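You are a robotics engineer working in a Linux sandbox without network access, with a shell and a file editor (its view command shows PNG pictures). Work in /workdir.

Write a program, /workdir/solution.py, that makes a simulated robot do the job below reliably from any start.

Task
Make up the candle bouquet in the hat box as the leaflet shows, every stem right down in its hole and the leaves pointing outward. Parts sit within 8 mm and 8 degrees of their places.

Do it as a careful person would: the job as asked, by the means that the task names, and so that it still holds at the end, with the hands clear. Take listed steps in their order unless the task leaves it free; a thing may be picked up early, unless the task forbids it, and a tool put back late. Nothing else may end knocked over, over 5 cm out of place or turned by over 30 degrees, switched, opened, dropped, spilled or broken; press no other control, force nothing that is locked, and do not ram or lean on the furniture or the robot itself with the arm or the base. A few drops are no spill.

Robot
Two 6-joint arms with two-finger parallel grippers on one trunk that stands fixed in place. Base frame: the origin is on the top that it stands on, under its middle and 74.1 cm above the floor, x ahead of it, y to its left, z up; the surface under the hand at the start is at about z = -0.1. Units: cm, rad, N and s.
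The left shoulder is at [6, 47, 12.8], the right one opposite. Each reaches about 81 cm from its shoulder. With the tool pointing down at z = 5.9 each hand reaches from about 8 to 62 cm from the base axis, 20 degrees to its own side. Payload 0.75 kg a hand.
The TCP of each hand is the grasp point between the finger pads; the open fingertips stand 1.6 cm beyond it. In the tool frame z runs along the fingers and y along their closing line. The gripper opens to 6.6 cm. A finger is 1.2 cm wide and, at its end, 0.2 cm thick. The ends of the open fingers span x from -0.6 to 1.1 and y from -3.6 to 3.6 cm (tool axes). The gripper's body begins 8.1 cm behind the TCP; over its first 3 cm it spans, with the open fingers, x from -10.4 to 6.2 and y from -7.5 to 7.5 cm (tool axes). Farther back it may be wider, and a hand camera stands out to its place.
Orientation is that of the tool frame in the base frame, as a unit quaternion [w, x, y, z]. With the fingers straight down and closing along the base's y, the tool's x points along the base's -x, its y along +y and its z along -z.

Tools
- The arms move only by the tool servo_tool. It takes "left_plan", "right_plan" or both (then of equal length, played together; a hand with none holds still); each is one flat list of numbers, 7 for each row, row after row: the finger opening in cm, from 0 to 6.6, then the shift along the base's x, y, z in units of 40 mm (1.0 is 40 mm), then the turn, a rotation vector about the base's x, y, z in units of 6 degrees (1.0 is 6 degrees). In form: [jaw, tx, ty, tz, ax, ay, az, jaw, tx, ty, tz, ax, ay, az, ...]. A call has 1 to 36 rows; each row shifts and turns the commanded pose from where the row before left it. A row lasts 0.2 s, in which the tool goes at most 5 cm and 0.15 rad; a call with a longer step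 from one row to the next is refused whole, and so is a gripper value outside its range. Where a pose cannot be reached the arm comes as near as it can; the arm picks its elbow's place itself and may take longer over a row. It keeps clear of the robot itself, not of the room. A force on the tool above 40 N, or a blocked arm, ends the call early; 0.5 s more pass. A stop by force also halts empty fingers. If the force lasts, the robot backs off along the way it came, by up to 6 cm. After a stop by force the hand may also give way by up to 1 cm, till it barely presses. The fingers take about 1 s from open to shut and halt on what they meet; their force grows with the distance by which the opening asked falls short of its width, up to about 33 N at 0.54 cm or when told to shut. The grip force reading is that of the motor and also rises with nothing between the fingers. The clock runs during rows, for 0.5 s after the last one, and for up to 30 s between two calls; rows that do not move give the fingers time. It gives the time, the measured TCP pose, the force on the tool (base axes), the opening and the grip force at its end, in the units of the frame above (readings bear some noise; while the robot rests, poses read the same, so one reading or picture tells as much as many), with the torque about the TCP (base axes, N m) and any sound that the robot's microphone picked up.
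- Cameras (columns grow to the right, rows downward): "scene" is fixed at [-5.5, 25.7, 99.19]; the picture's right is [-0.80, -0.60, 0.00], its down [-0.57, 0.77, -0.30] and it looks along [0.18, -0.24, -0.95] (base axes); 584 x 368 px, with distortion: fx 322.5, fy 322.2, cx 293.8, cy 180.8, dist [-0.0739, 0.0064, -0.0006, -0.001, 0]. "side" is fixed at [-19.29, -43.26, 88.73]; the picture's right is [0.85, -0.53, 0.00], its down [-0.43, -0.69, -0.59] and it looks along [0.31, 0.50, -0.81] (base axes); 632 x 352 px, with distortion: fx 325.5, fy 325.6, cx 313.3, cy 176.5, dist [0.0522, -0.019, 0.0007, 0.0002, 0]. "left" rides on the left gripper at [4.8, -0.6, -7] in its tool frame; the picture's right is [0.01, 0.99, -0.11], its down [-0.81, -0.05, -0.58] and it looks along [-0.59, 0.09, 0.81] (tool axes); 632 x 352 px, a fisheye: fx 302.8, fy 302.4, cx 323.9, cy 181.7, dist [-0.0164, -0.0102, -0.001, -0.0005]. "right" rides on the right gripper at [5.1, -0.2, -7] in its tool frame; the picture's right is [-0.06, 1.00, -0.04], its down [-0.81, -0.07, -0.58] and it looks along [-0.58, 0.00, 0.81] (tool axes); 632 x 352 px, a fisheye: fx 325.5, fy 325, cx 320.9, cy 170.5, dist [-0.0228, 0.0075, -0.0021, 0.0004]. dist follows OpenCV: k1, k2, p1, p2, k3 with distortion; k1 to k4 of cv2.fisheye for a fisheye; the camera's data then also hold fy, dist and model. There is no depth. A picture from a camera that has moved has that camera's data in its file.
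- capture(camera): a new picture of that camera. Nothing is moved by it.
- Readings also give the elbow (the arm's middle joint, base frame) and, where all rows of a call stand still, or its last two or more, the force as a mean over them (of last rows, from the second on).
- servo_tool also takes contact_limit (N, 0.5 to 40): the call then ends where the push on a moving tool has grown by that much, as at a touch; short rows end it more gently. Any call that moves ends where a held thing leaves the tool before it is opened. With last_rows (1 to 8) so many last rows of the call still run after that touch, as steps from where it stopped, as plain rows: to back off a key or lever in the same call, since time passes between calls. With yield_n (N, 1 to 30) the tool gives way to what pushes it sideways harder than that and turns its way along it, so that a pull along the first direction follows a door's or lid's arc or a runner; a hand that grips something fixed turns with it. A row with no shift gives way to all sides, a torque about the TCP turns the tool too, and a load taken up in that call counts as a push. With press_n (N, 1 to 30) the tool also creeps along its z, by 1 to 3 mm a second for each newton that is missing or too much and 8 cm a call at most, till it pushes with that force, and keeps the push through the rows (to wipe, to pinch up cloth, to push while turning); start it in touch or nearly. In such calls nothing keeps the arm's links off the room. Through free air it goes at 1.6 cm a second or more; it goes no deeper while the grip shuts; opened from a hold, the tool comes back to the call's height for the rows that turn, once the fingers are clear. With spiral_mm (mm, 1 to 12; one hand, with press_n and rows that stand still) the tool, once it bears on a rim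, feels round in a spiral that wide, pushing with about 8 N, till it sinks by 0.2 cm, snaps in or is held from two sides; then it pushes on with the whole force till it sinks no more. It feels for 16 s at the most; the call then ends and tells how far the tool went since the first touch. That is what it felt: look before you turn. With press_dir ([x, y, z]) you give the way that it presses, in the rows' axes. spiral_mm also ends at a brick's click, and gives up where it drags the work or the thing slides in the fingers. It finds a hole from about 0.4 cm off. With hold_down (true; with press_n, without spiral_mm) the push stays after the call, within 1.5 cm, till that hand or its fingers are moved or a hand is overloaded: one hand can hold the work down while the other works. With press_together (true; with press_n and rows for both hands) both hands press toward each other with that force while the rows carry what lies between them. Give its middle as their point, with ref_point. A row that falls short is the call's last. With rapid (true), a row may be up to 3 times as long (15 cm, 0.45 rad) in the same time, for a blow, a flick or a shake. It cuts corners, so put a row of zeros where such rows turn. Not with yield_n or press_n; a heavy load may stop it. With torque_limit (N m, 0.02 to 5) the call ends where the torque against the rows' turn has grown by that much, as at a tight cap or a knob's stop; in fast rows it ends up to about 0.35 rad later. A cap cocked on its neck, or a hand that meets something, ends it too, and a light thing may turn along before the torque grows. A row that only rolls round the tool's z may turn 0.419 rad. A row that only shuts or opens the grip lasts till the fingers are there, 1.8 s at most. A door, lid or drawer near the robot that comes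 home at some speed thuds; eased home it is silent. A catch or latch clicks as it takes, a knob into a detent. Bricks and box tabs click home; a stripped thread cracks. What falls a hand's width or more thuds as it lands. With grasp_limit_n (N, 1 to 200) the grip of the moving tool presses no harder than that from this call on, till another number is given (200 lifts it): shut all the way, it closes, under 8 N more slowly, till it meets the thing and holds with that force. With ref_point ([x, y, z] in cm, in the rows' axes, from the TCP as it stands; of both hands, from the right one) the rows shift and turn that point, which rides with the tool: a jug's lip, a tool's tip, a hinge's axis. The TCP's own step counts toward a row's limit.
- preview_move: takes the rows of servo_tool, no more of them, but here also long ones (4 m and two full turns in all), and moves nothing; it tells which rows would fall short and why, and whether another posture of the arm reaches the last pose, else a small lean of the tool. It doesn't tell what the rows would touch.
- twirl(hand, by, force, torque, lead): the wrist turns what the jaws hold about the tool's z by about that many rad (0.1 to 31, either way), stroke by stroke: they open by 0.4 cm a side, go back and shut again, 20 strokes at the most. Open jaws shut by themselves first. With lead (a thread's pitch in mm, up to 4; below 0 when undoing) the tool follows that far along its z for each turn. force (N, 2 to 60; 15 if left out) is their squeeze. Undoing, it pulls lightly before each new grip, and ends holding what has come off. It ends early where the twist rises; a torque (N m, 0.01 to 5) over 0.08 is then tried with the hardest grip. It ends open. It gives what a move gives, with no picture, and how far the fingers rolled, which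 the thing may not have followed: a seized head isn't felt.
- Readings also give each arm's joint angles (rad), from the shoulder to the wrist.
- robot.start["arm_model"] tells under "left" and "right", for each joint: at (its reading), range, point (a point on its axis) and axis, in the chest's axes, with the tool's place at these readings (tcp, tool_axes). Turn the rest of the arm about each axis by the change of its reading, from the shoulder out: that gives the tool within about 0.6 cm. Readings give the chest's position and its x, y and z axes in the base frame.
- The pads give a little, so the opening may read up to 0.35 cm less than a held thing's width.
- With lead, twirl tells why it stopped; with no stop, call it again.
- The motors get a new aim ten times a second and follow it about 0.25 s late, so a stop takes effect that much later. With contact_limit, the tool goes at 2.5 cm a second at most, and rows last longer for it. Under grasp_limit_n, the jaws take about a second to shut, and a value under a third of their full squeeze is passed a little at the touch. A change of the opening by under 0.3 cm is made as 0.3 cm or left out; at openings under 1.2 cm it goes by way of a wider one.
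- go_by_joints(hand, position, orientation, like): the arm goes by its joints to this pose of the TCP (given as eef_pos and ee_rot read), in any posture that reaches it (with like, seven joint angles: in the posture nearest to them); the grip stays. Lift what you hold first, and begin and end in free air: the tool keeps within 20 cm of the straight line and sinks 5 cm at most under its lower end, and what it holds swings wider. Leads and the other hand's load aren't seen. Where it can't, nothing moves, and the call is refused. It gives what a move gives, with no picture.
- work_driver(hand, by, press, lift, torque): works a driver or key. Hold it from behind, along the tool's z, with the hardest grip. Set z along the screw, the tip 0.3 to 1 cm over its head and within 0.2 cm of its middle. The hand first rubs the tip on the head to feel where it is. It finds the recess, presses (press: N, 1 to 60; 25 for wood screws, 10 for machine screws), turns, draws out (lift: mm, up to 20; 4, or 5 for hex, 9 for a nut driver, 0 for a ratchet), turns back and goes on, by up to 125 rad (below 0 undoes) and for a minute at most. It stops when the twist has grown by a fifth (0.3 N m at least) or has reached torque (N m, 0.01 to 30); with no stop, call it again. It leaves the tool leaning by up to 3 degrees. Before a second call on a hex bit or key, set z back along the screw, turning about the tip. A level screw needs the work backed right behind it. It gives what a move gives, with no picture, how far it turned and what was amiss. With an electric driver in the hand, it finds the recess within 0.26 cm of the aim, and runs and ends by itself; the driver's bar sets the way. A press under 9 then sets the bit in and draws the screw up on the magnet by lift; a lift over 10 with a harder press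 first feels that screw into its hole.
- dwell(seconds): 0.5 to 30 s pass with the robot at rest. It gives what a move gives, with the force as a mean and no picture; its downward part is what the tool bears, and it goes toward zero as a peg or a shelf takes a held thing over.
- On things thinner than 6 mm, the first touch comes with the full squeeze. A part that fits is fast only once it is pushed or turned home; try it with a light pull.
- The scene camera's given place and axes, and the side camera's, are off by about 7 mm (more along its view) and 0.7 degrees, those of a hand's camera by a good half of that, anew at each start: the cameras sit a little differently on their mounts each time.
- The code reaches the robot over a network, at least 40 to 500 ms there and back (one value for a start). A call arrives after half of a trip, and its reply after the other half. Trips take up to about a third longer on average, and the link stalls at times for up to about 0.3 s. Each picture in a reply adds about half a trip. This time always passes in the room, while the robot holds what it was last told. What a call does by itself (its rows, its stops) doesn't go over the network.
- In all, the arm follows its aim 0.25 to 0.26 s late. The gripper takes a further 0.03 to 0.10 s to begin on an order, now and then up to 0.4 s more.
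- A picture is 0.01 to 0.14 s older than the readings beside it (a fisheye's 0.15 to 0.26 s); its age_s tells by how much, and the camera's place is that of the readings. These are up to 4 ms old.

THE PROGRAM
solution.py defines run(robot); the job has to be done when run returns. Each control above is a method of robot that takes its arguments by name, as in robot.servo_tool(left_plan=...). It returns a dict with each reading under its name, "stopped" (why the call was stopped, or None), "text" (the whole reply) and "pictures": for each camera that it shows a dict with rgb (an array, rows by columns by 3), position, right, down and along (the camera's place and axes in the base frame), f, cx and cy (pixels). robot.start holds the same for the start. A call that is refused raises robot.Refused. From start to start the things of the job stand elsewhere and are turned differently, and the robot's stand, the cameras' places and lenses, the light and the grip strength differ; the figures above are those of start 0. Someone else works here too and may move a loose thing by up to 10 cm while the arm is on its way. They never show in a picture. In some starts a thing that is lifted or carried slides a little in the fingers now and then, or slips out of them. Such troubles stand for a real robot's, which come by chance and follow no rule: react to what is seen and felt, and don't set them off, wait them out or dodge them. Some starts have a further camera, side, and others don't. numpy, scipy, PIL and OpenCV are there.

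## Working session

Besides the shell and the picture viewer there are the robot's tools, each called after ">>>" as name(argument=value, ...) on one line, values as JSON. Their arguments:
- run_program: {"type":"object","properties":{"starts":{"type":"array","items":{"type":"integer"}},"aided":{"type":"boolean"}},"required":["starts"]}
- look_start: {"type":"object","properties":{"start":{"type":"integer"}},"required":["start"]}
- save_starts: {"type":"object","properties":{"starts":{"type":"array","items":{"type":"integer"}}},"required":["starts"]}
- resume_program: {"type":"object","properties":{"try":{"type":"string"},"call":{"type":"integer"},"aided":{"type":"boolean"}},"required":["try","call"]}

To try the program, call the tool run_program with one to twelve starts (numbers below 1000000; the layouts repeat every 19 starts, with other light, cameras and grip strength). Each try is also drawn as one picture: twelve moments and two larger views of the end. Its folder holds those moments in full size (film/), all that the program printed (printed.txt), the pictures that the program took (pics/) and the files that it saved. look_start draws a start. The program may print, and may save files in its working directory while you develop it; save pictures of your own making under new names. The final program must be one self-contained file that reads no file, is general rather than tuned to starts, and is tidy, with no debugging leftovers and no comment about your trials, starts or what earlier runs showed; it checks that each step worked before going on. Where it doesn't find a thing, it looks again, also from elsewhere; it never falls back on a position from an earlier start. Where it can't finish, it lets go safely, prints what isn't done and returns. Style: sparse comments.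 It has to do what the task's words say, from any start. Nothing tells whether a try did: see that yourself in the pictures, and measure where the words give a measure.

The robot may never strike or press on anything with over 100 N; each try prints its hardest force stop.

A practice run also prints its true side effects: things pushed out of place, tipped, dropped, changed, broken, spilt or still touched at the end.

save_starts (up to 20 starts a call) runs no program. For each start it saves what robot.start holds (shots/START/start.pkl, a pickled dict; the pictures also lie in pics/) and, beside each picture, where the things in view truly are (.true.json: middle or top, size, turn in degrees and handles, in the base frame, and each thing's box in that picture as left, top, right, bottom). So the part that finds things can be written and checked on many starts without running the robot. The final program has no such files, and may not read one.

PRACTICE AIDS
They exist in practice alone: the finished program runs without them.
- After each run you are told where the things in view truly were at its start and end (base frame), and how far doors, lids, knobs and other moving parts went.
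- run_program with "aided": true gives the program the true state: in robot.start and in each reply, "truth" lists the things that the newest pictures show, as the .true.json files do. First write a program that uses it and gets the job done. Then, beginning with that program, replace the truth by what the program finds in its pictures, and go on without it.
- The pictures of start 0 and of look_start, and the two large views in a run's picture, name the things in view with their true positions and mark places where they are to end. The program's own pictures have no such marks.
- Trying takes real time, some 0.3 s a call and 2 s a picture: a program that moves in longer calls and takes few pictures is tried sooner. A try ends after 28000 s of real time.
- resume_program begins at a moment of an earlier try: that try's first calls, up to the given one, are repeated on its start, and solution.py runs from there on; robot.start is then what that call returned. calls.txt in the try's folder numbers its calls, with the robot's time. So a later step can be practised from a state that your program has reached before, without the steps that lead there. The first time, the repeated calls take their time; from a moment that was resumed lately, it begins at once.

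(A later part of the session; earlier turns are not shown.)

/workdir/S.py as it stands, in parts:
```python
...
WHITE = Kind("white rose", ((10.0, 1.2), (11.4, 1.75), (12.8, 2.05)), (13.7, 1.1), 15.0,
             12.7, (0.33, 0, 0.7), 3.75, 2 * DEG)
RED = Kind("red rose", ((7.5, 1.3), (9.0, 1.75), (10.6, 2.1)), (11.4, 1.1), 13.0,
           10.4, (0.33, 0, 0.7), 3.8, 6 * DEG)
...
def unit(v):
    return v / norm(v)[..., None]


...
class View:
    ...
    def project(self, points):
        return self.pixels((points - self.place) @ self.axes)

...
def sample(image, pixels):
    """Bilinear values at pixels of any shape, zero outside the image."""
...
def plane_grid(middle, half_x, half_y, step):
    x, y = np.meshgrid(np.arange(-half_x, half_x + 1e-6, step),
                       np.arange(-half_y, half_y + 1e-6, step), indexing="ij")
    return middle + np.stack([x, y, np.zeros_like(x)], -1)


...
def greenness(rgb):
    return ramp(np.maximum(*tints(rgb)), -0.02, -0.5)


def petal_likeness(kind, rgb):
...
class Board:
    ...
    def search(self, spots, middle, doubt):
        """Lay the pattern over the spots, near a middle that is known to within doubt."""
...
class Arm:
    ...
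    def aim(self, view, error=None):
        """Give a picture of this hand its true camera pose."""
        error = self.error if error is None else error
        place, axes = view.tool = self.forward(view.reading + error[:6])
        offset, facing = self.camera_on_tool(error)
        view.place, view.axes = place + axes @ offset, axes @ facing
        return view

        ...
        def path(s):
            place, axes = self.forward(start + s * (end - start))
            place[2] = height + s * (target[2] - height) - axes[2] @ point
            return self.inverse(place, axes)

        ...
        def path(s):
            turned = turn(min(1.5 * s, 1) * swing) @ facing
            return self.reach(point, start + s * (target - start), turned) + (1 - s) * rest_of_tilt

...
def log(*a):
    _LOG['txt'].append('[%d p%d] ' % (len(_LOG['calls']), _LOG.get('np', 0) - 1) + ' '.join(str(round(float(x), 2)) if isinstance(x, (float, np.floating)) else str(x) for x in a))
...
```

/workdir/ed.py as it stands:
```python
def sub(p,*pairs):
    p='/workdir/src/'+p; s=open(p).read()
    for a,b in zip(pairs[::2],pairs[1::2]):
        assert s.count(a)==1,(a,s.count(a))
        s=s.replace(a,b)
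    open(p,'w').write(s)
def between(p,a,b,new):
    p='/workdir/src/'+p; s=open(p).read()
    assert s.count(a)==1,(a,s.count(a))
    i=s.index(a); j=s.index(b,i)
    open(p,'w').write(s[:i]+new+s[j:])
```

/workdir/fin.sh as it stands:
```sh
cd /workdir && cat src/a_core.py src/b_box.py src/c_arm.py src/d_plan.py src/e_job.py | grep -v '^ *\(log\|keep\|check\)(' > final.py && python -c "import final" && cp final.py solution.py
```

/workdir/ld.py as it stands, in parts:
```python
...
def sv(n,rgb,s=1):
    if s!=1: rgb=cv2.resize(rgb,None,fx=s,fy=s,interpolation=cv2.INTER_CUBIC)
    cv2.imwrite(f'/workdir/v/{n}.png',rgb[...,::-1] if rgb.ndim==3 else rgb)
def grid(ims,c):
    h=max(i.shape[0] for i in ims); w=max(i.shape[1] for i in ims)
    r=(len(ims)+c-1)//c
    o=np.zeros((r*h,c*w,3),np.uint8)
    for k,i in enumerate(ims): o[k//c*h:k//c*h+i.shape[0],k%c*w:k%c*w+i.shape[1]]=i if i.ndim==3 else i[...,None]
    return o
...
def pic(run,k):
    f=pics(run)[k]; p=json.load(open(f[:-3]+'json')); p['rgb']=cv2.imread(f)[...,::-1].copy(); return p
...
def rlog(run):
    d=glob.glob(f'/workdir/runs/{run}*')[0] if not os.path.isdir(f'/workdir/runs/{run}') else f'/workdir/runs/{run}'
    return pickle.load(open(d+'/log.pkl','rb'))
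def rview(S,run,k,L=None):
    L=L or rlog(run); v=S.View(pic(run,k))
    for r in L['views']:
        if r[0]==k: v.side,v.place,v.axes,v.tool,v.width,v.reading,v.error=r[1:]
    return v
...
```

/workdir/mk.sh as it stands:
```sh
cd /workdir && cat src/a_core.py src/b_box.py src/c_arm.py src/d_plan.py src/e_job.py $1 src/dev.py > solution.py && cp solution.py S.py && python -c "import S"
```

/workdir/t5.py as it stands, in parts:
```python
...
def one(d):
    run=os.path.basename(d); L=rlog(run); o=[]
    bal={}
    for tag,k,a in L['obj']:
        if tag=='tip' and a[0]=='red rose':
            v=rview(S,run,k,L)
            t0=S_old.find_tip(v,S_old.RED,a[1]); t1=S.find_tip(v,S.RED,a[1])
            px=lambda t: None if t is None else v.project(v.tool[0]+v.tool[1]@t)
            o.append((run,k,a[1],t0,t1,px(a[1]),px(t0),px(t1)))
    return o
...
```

View /workdir/v/a.png

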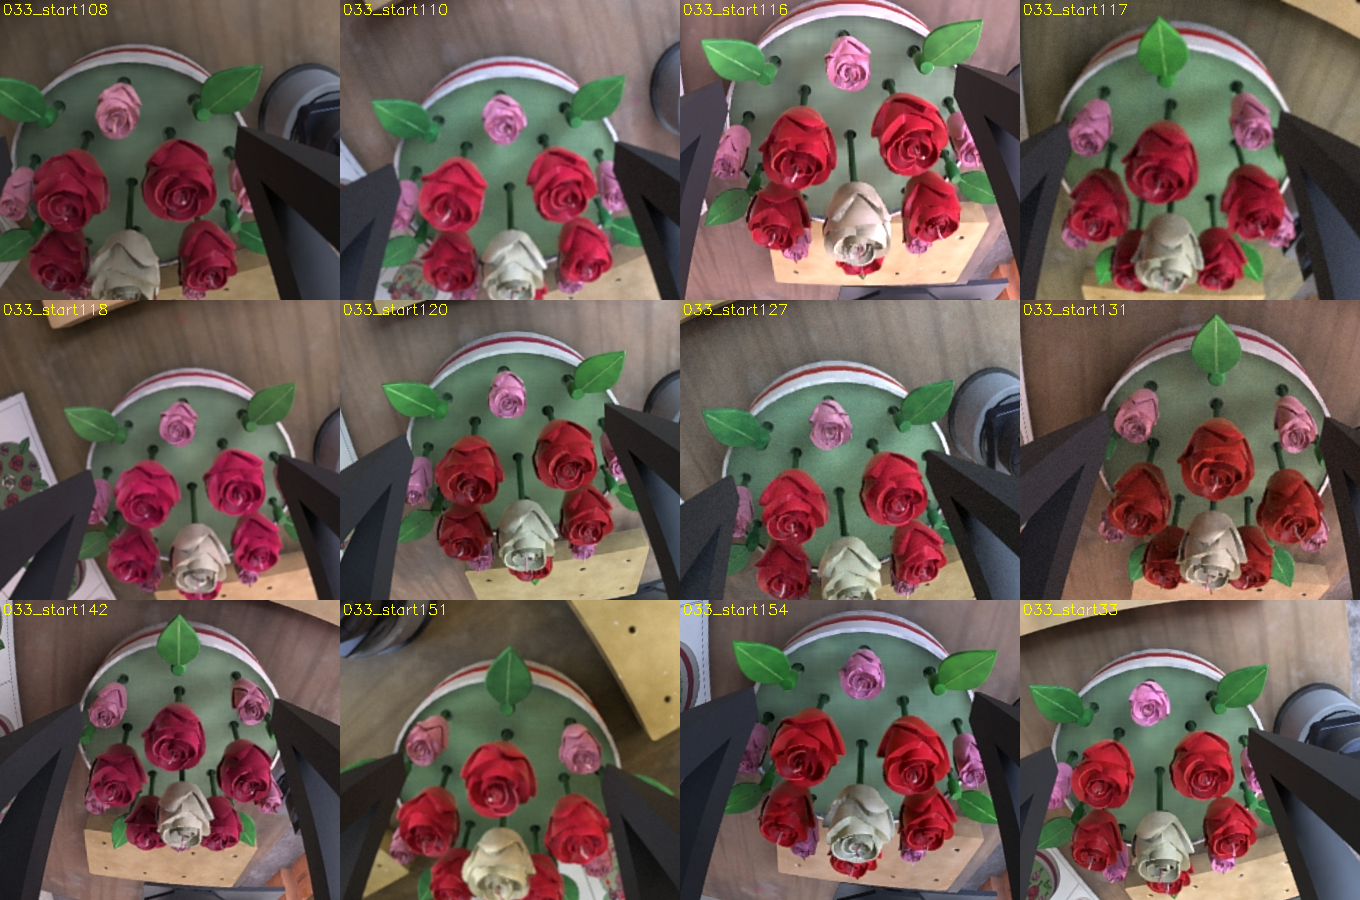

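```bash
cd /workdir; cp S.py S_old.py; cat > t1.py <<'E'
from ed import *
between('b_box.py','''    if kind is RED:
        # Little''','''    rows = np.arange(max''','''    # Little of a rose's stem may show, so it is followed from the very edge of the petals.
    strip = sample(view.rgb, plane_grid(np.array([aim[0], edge + 10, 0]), 8, 7, 1)[..., :2])
    if kind is RED:
        edge += (petal_likeness(RED, strip).max(0) < 0.3).sum()
    if kind is WHITE:
        edge += (np.percentile(greenness(strip), 80, 0) > 0.5).sum()
''')
E
python t1.py; sh mk.sh; sed -e "s/'red rose'/'white rose'/; s/\.RED/.WHITE/g; s/032_/03[123]_/; s/>0.1:/>0.06:/" t5.py > t6.py; python t6.py; cat > t7.py <<'E'
import glob,re,numpy as np
R=[]
for f in sorted(glob.glob('runs/029_*/log.txt')+glob.glob('runs/03[13-9]_*/log.txt')):
    txt=open(f).read(); sv={int(h):float(a) for h,a in re.findall(r'SURVEY (\d+) \S+ (\S+)',txt)}
    for blk in txt.split('MOVE ')[1:]:
        if not blk.startswith('leaf'): continue
        h=int(re.search(r'hole (\d+)',blk)[1]); b=re.findall(r'p(\d+)\]    blade (\S+)',blk)
        if b and h in sv: R.append((abs(sv[h]-float(b[-1][1])),f[5:-8],h,b[-1],sv[h],len(b)))
R.sort(reverse=True); print(len(R)); print(*R[:8],sep='\n'); print(np.bincount([int(abs(r[4])) for r in R]), np.bincount([r[5] for r in R]))
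E
python t7.py
```

```text
69 1 1
0
125
(4.0, '029_start3994', 7, ('54', '-1.5'), 2.5, 1)
(3.5, '029_start3992', 7, ('46', '0.5'), 4.0, 2)
(3.0, '033_start131', 9, ('37', '-2.5'), -5.5, 2)
(3.0, '031_start128266', 10, ('44', '-1.0'), -4.0, 1)
(3.0, '029_start4009', 7, ('47', '-0.5'), 2.5, 3)
(2.5, '033_start120', 9, ('36', '-1.0'), -3.5, 1)
(2.5, '033_start118', 10, ('45', '1.0'), 3.5, 1)
(2.5, '029_start4015', 9, ('37', '-0.5'), -3.0, 2)
[46 29 27 17  5  1] [ 0 67 35 21  2]Traceback (most recent call last):
  File "/workdir/t6.py", line 24, in <module>
    print(len(ims)); sv('a',grid(ims[:40],10))
                            ~~~~^^^^^^^^^^^^^
  File "/workdir/ld.py", line 13, in grid
    h=max(i.shape[0] for i in ims); w=max(i.shape[1] for i in ims)
ValueError: max() iterable argument is empty
```

View /workdir/v/a.png

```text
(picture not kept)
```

```bash
cd /workdir; grep -A50 "MOVE white" runs/033_start116/log.txt | grep -E "tip|head|depth" | cut -c1-130; python -c "
from ld import *
def f(r,k,x):
    i=pic(r,k)['rgb'][0:80,x:x+100].copy(); cv2.putText(i,str(k),(2,74),0,.4,(255,0,0),1); return i
o=[f('033_start116',k,262) for k in range(74,85)]
sv('a',grid(o,6),2.6)
"
```

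```text
[243 p76]    head [-0.   -0.    0.03] [-0.01 -0.01  0.03 -0.01] 0.71 0.68 0
[243 p76]    tip none
[243 p76]    tip none
[247 p77]    head [ 0.  0. -0.] [ 0.  0. -0. -0.] 0.97 0.97 1
[247 p77]    tip none
[247 p77]    tip 0.88 [ 0.    1.4  -0.08] [329.49  12.25]
[251 p78]    head [ 0.01  0.   -0.18] [ 0.02  0.   -0.18  0.01] 0.85 0.57 1
[251 p78]    tip 0.45 [ 0.49 -0.02  0.01] [304.95   6.21]
[255 p79]    head [-0.   -0.    0.02] [-0.    0.    0.02 -0.  ] 0.95 0.93 1
[255 p79]    depth -0.29 False
[262 p81]    head [-0.   -0.    0.02] [-0.01  0.02  0.02  0.01] 0.71 0.69 0
[262 p81]    tip 0.51 [ 0.34 -0.05  0.01] [304.57   8.51]
[268 p83]    head [-0.   -0.    0.02] [-0.01 -0.01  0.02  0.01] 0.68 0.67 0
[268 p83]    tip 0.31 [0.02 0.02 0.  ] [304.97   8.21]
[274 p84]    head [-0.   -0.    0.02] [-0.03  0.    0.02 -0.06] 0.9 0.89 1
[274 p84]    depth 2.63 False
```

View /workdir/v/a.png

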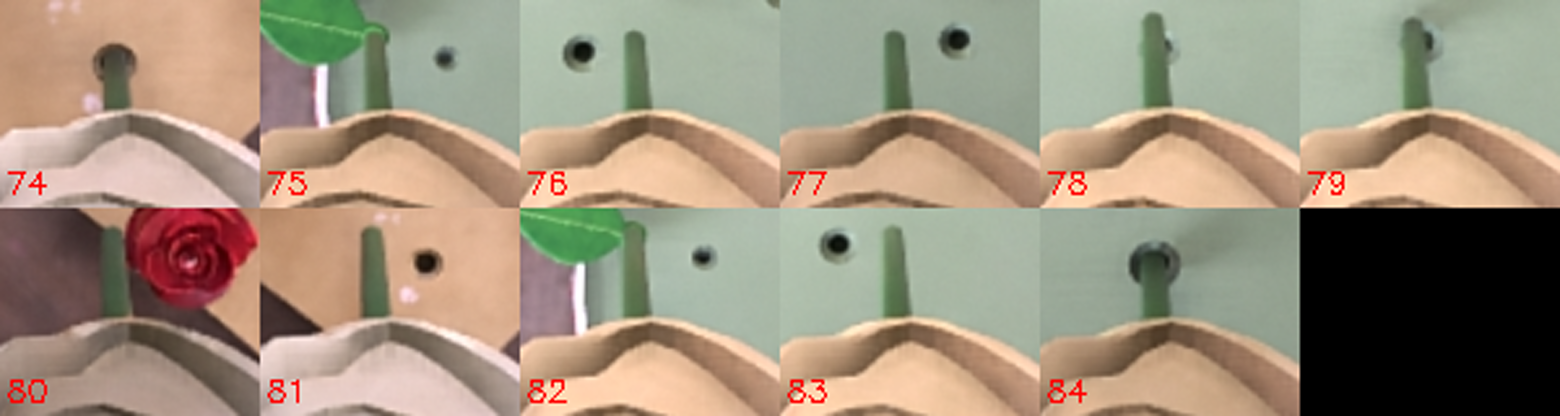

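```bash
cd /workdir; cat > t8.py <<'E'
import S,glob,numpy as np,os
from ld import *
from multiprocessing import Pool
def one(d):
    run=os.path.basename(d); L=rlog(run); o=[]
    for tag,k,a in L['obj']:
        if tag=='tip' and a[0]=='white rose':
            v=rview(S,run,k,L); e=a[1]; kind=S.WHITE
            px=lambda t: v.project(v.tool[0]+t@v.tool[1].T)
            along=S.unit(e-kind.grip_point)
            edge=px(np.array([e-h*along+(r+0.2,0,0) for h,r in kind.head]))[:,1].min(); aim=px(e)
            x=int(aim[0])-15; y=int(edge)-10
            im=cv2.resize(pic(run,k)['rgb'][y:y+50,x:x+30],None,fx=3,fy=3,interpolation=cv2.INTER_CUBIC); im[30,:10]=255; im[60,:10]=255;im[90,:10]=255
            return [im]
    return []
if __name__=='__main__':
    R=sum(Pool(4).map(one,sorted(glob.glob('runs/02[459]_*')+glob.glob('runs/03[123]_*'))),[])
    sv('a',grid(R,16))
E
python t8.py
```

```text
(no output)
```

View /workdir/v/a.png

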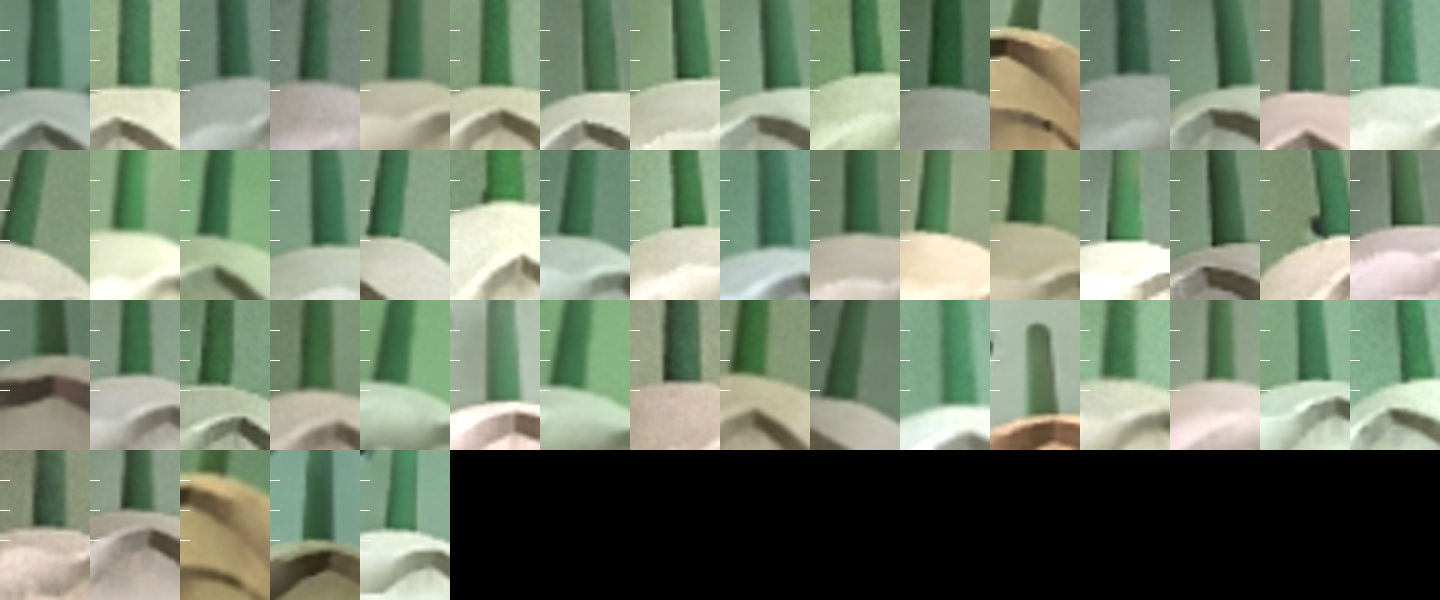

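```bash
cd /workdir; python - <<'E'
from ed import *
sub('b_box.py','greenness(strip), 80, 0) > 0.5','greenness(strip), 80, 0) > 0.3')
E
sh mk.sh; python t6.py
```

```text
69 1 0
2
```

View /workdir/v/a.png

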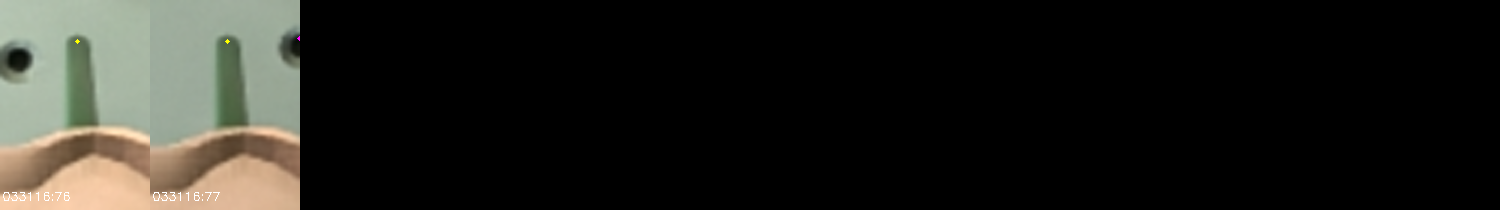

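```bash
cd /workdir; sh fin.sh; cp -r src old/src_034; cp solution.py old/solution_034_final.py; awk 'length>100' solution.py; grep -nE "\blog\(|keep\(|check\(|open\(|pickle|truth|CHAOS" solution.py | grep -v "np.log"; python -m pyflakes solution.py 2>&1 | head; grep -n "# " solution.py | grep -v -- "-----"; sed -n '/def put_into/,/def press_in/p' solution.py; wc -l solution.py
```

```text
python3.13: No module named pyflakes
31:CEILING = 19.0  # above every flower
39:    head: tuple  # (height, radius) from the bottom up
40:    crown: tuple  # (height, radius) of the head's top face
43:    grip_point: tuple  # where that height lies in the tool frame
45:    lean: float  # the hand's lean at which its camera sees the tip best
494:    # Little of a rose's stem may show, so it is followed from the very edge of the petals.
514:    # Colour shows the stem against any ground, but fades toward the tip, which mirrors the foam.
563:        self.error = np.zeros(12)  # joint offsets, then the camera's shift and turn on its mount
568:        self.tip = None  # of the held stem, in the tool frame
596:        # The place is read more finely than the joints are.
837:    blade: float = 0.0  # a leaf's direction against its rack
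847:    take_side: float  # the camera's side against the rack
848:    put_side: float  # and against the box
849:    beside: float = -1.3  # how far beside its hole the tip was last looked at
850:    view: View = None  # the latest picture of the stem in the fingers
851:    lost: bool = False  # whether it may have slid there unseen
918:                # The blade is frail, so it has to point out between the fingers.
924:                # From outside the bouquet the camera sees the hole past the other flowers.
1113:        # The outer holes look alike every 36 degrees; the stems in them don't.
1186:            # A long stem's tip shows better against wood than against foam.
1213:            # A flower's tip is faint: far from where it should be, it has to show there twice.
1241:            # The tip stands on the top, which tells how far from the camera it is.
    def put_into(self, move, board, number, side):
        """Lower the held stem into a hole, and let go once it is surely in."""
        arm, kind = move.stem.arm, move.stem.kind
        side = board.pose[3] + side
        hole = self.sight_tip(move, board, number, side)
        axes = hand_axes(side, move.lean)
        axes = turn(np.cross(axes @ unit(arm.tip - kind.grip_point), -UP)) @ axes
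        stretched = ramp(arm.joints[2], 0.95, 0.7)
        above = hole + (1.0 + 0.7 * stretched) * UP
        arm.slide(arm.tip, above + 0.1 * UP, axes, 0.6, rest=0)
        arm.settle(arm.tip, above, axes, 0.08, 0.3 + 0.3 * stretched)
        self.press_in(arm, axes, hole, board.depth)
        move.lost |= not self.watch(move)
        depth = hole[2] - arm.where(arm.tip)[2]
        if depth > (2.5 if move.lost else 1.5):
            arm.let_go(release_opening(kind))
            return
        move.missed = True
        if depth < 1.2 and arm.pixels(arm.tip)[1] < 5:
            self.tilt_into_view(arm, kind, side)
        elif depth < 1.2:
            # The tip stands on the top, which tells how far from the camera it is.
            ray = arm.tip - arm.camera_on_tool()[0]
            shorter = np.clip(depth - np.clip(depth, -0.3, 0.2), -0.6, 0.6)
            arm.tip = arm.tip + shorter * ray / (arm.pose[1][2] @ ray)
        arm.slide(arm.tip, np.r_[arm.where(arm.tip)[:2], hole[2] + 1.6], axes, 0.8, rest=0)
        raise Trouble("a %s doesn't go into its hole" % kind.name)

    def tilt_into_view(self, arm, kind, side):
        """Pivot a stem in the fingers while it stands on its tip, which is out of the picture."""
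        head, length = arm.where(kind.grip_point), norm(arm.tip - kind.grip_point)
        tip = arm.where(arm.tip)
        arm.slide(kind.grip_point, head + 0.1 * length * level(side), arm.pose[1], 0.4, rest=0)
        arm.tip = kind.grip_point + length * unit(tip - arm.where(kind.grip_point)) @ arm.pose[1]

    def press_in(self, arm, axes, hole, full_depth):
1425 solution.py
```

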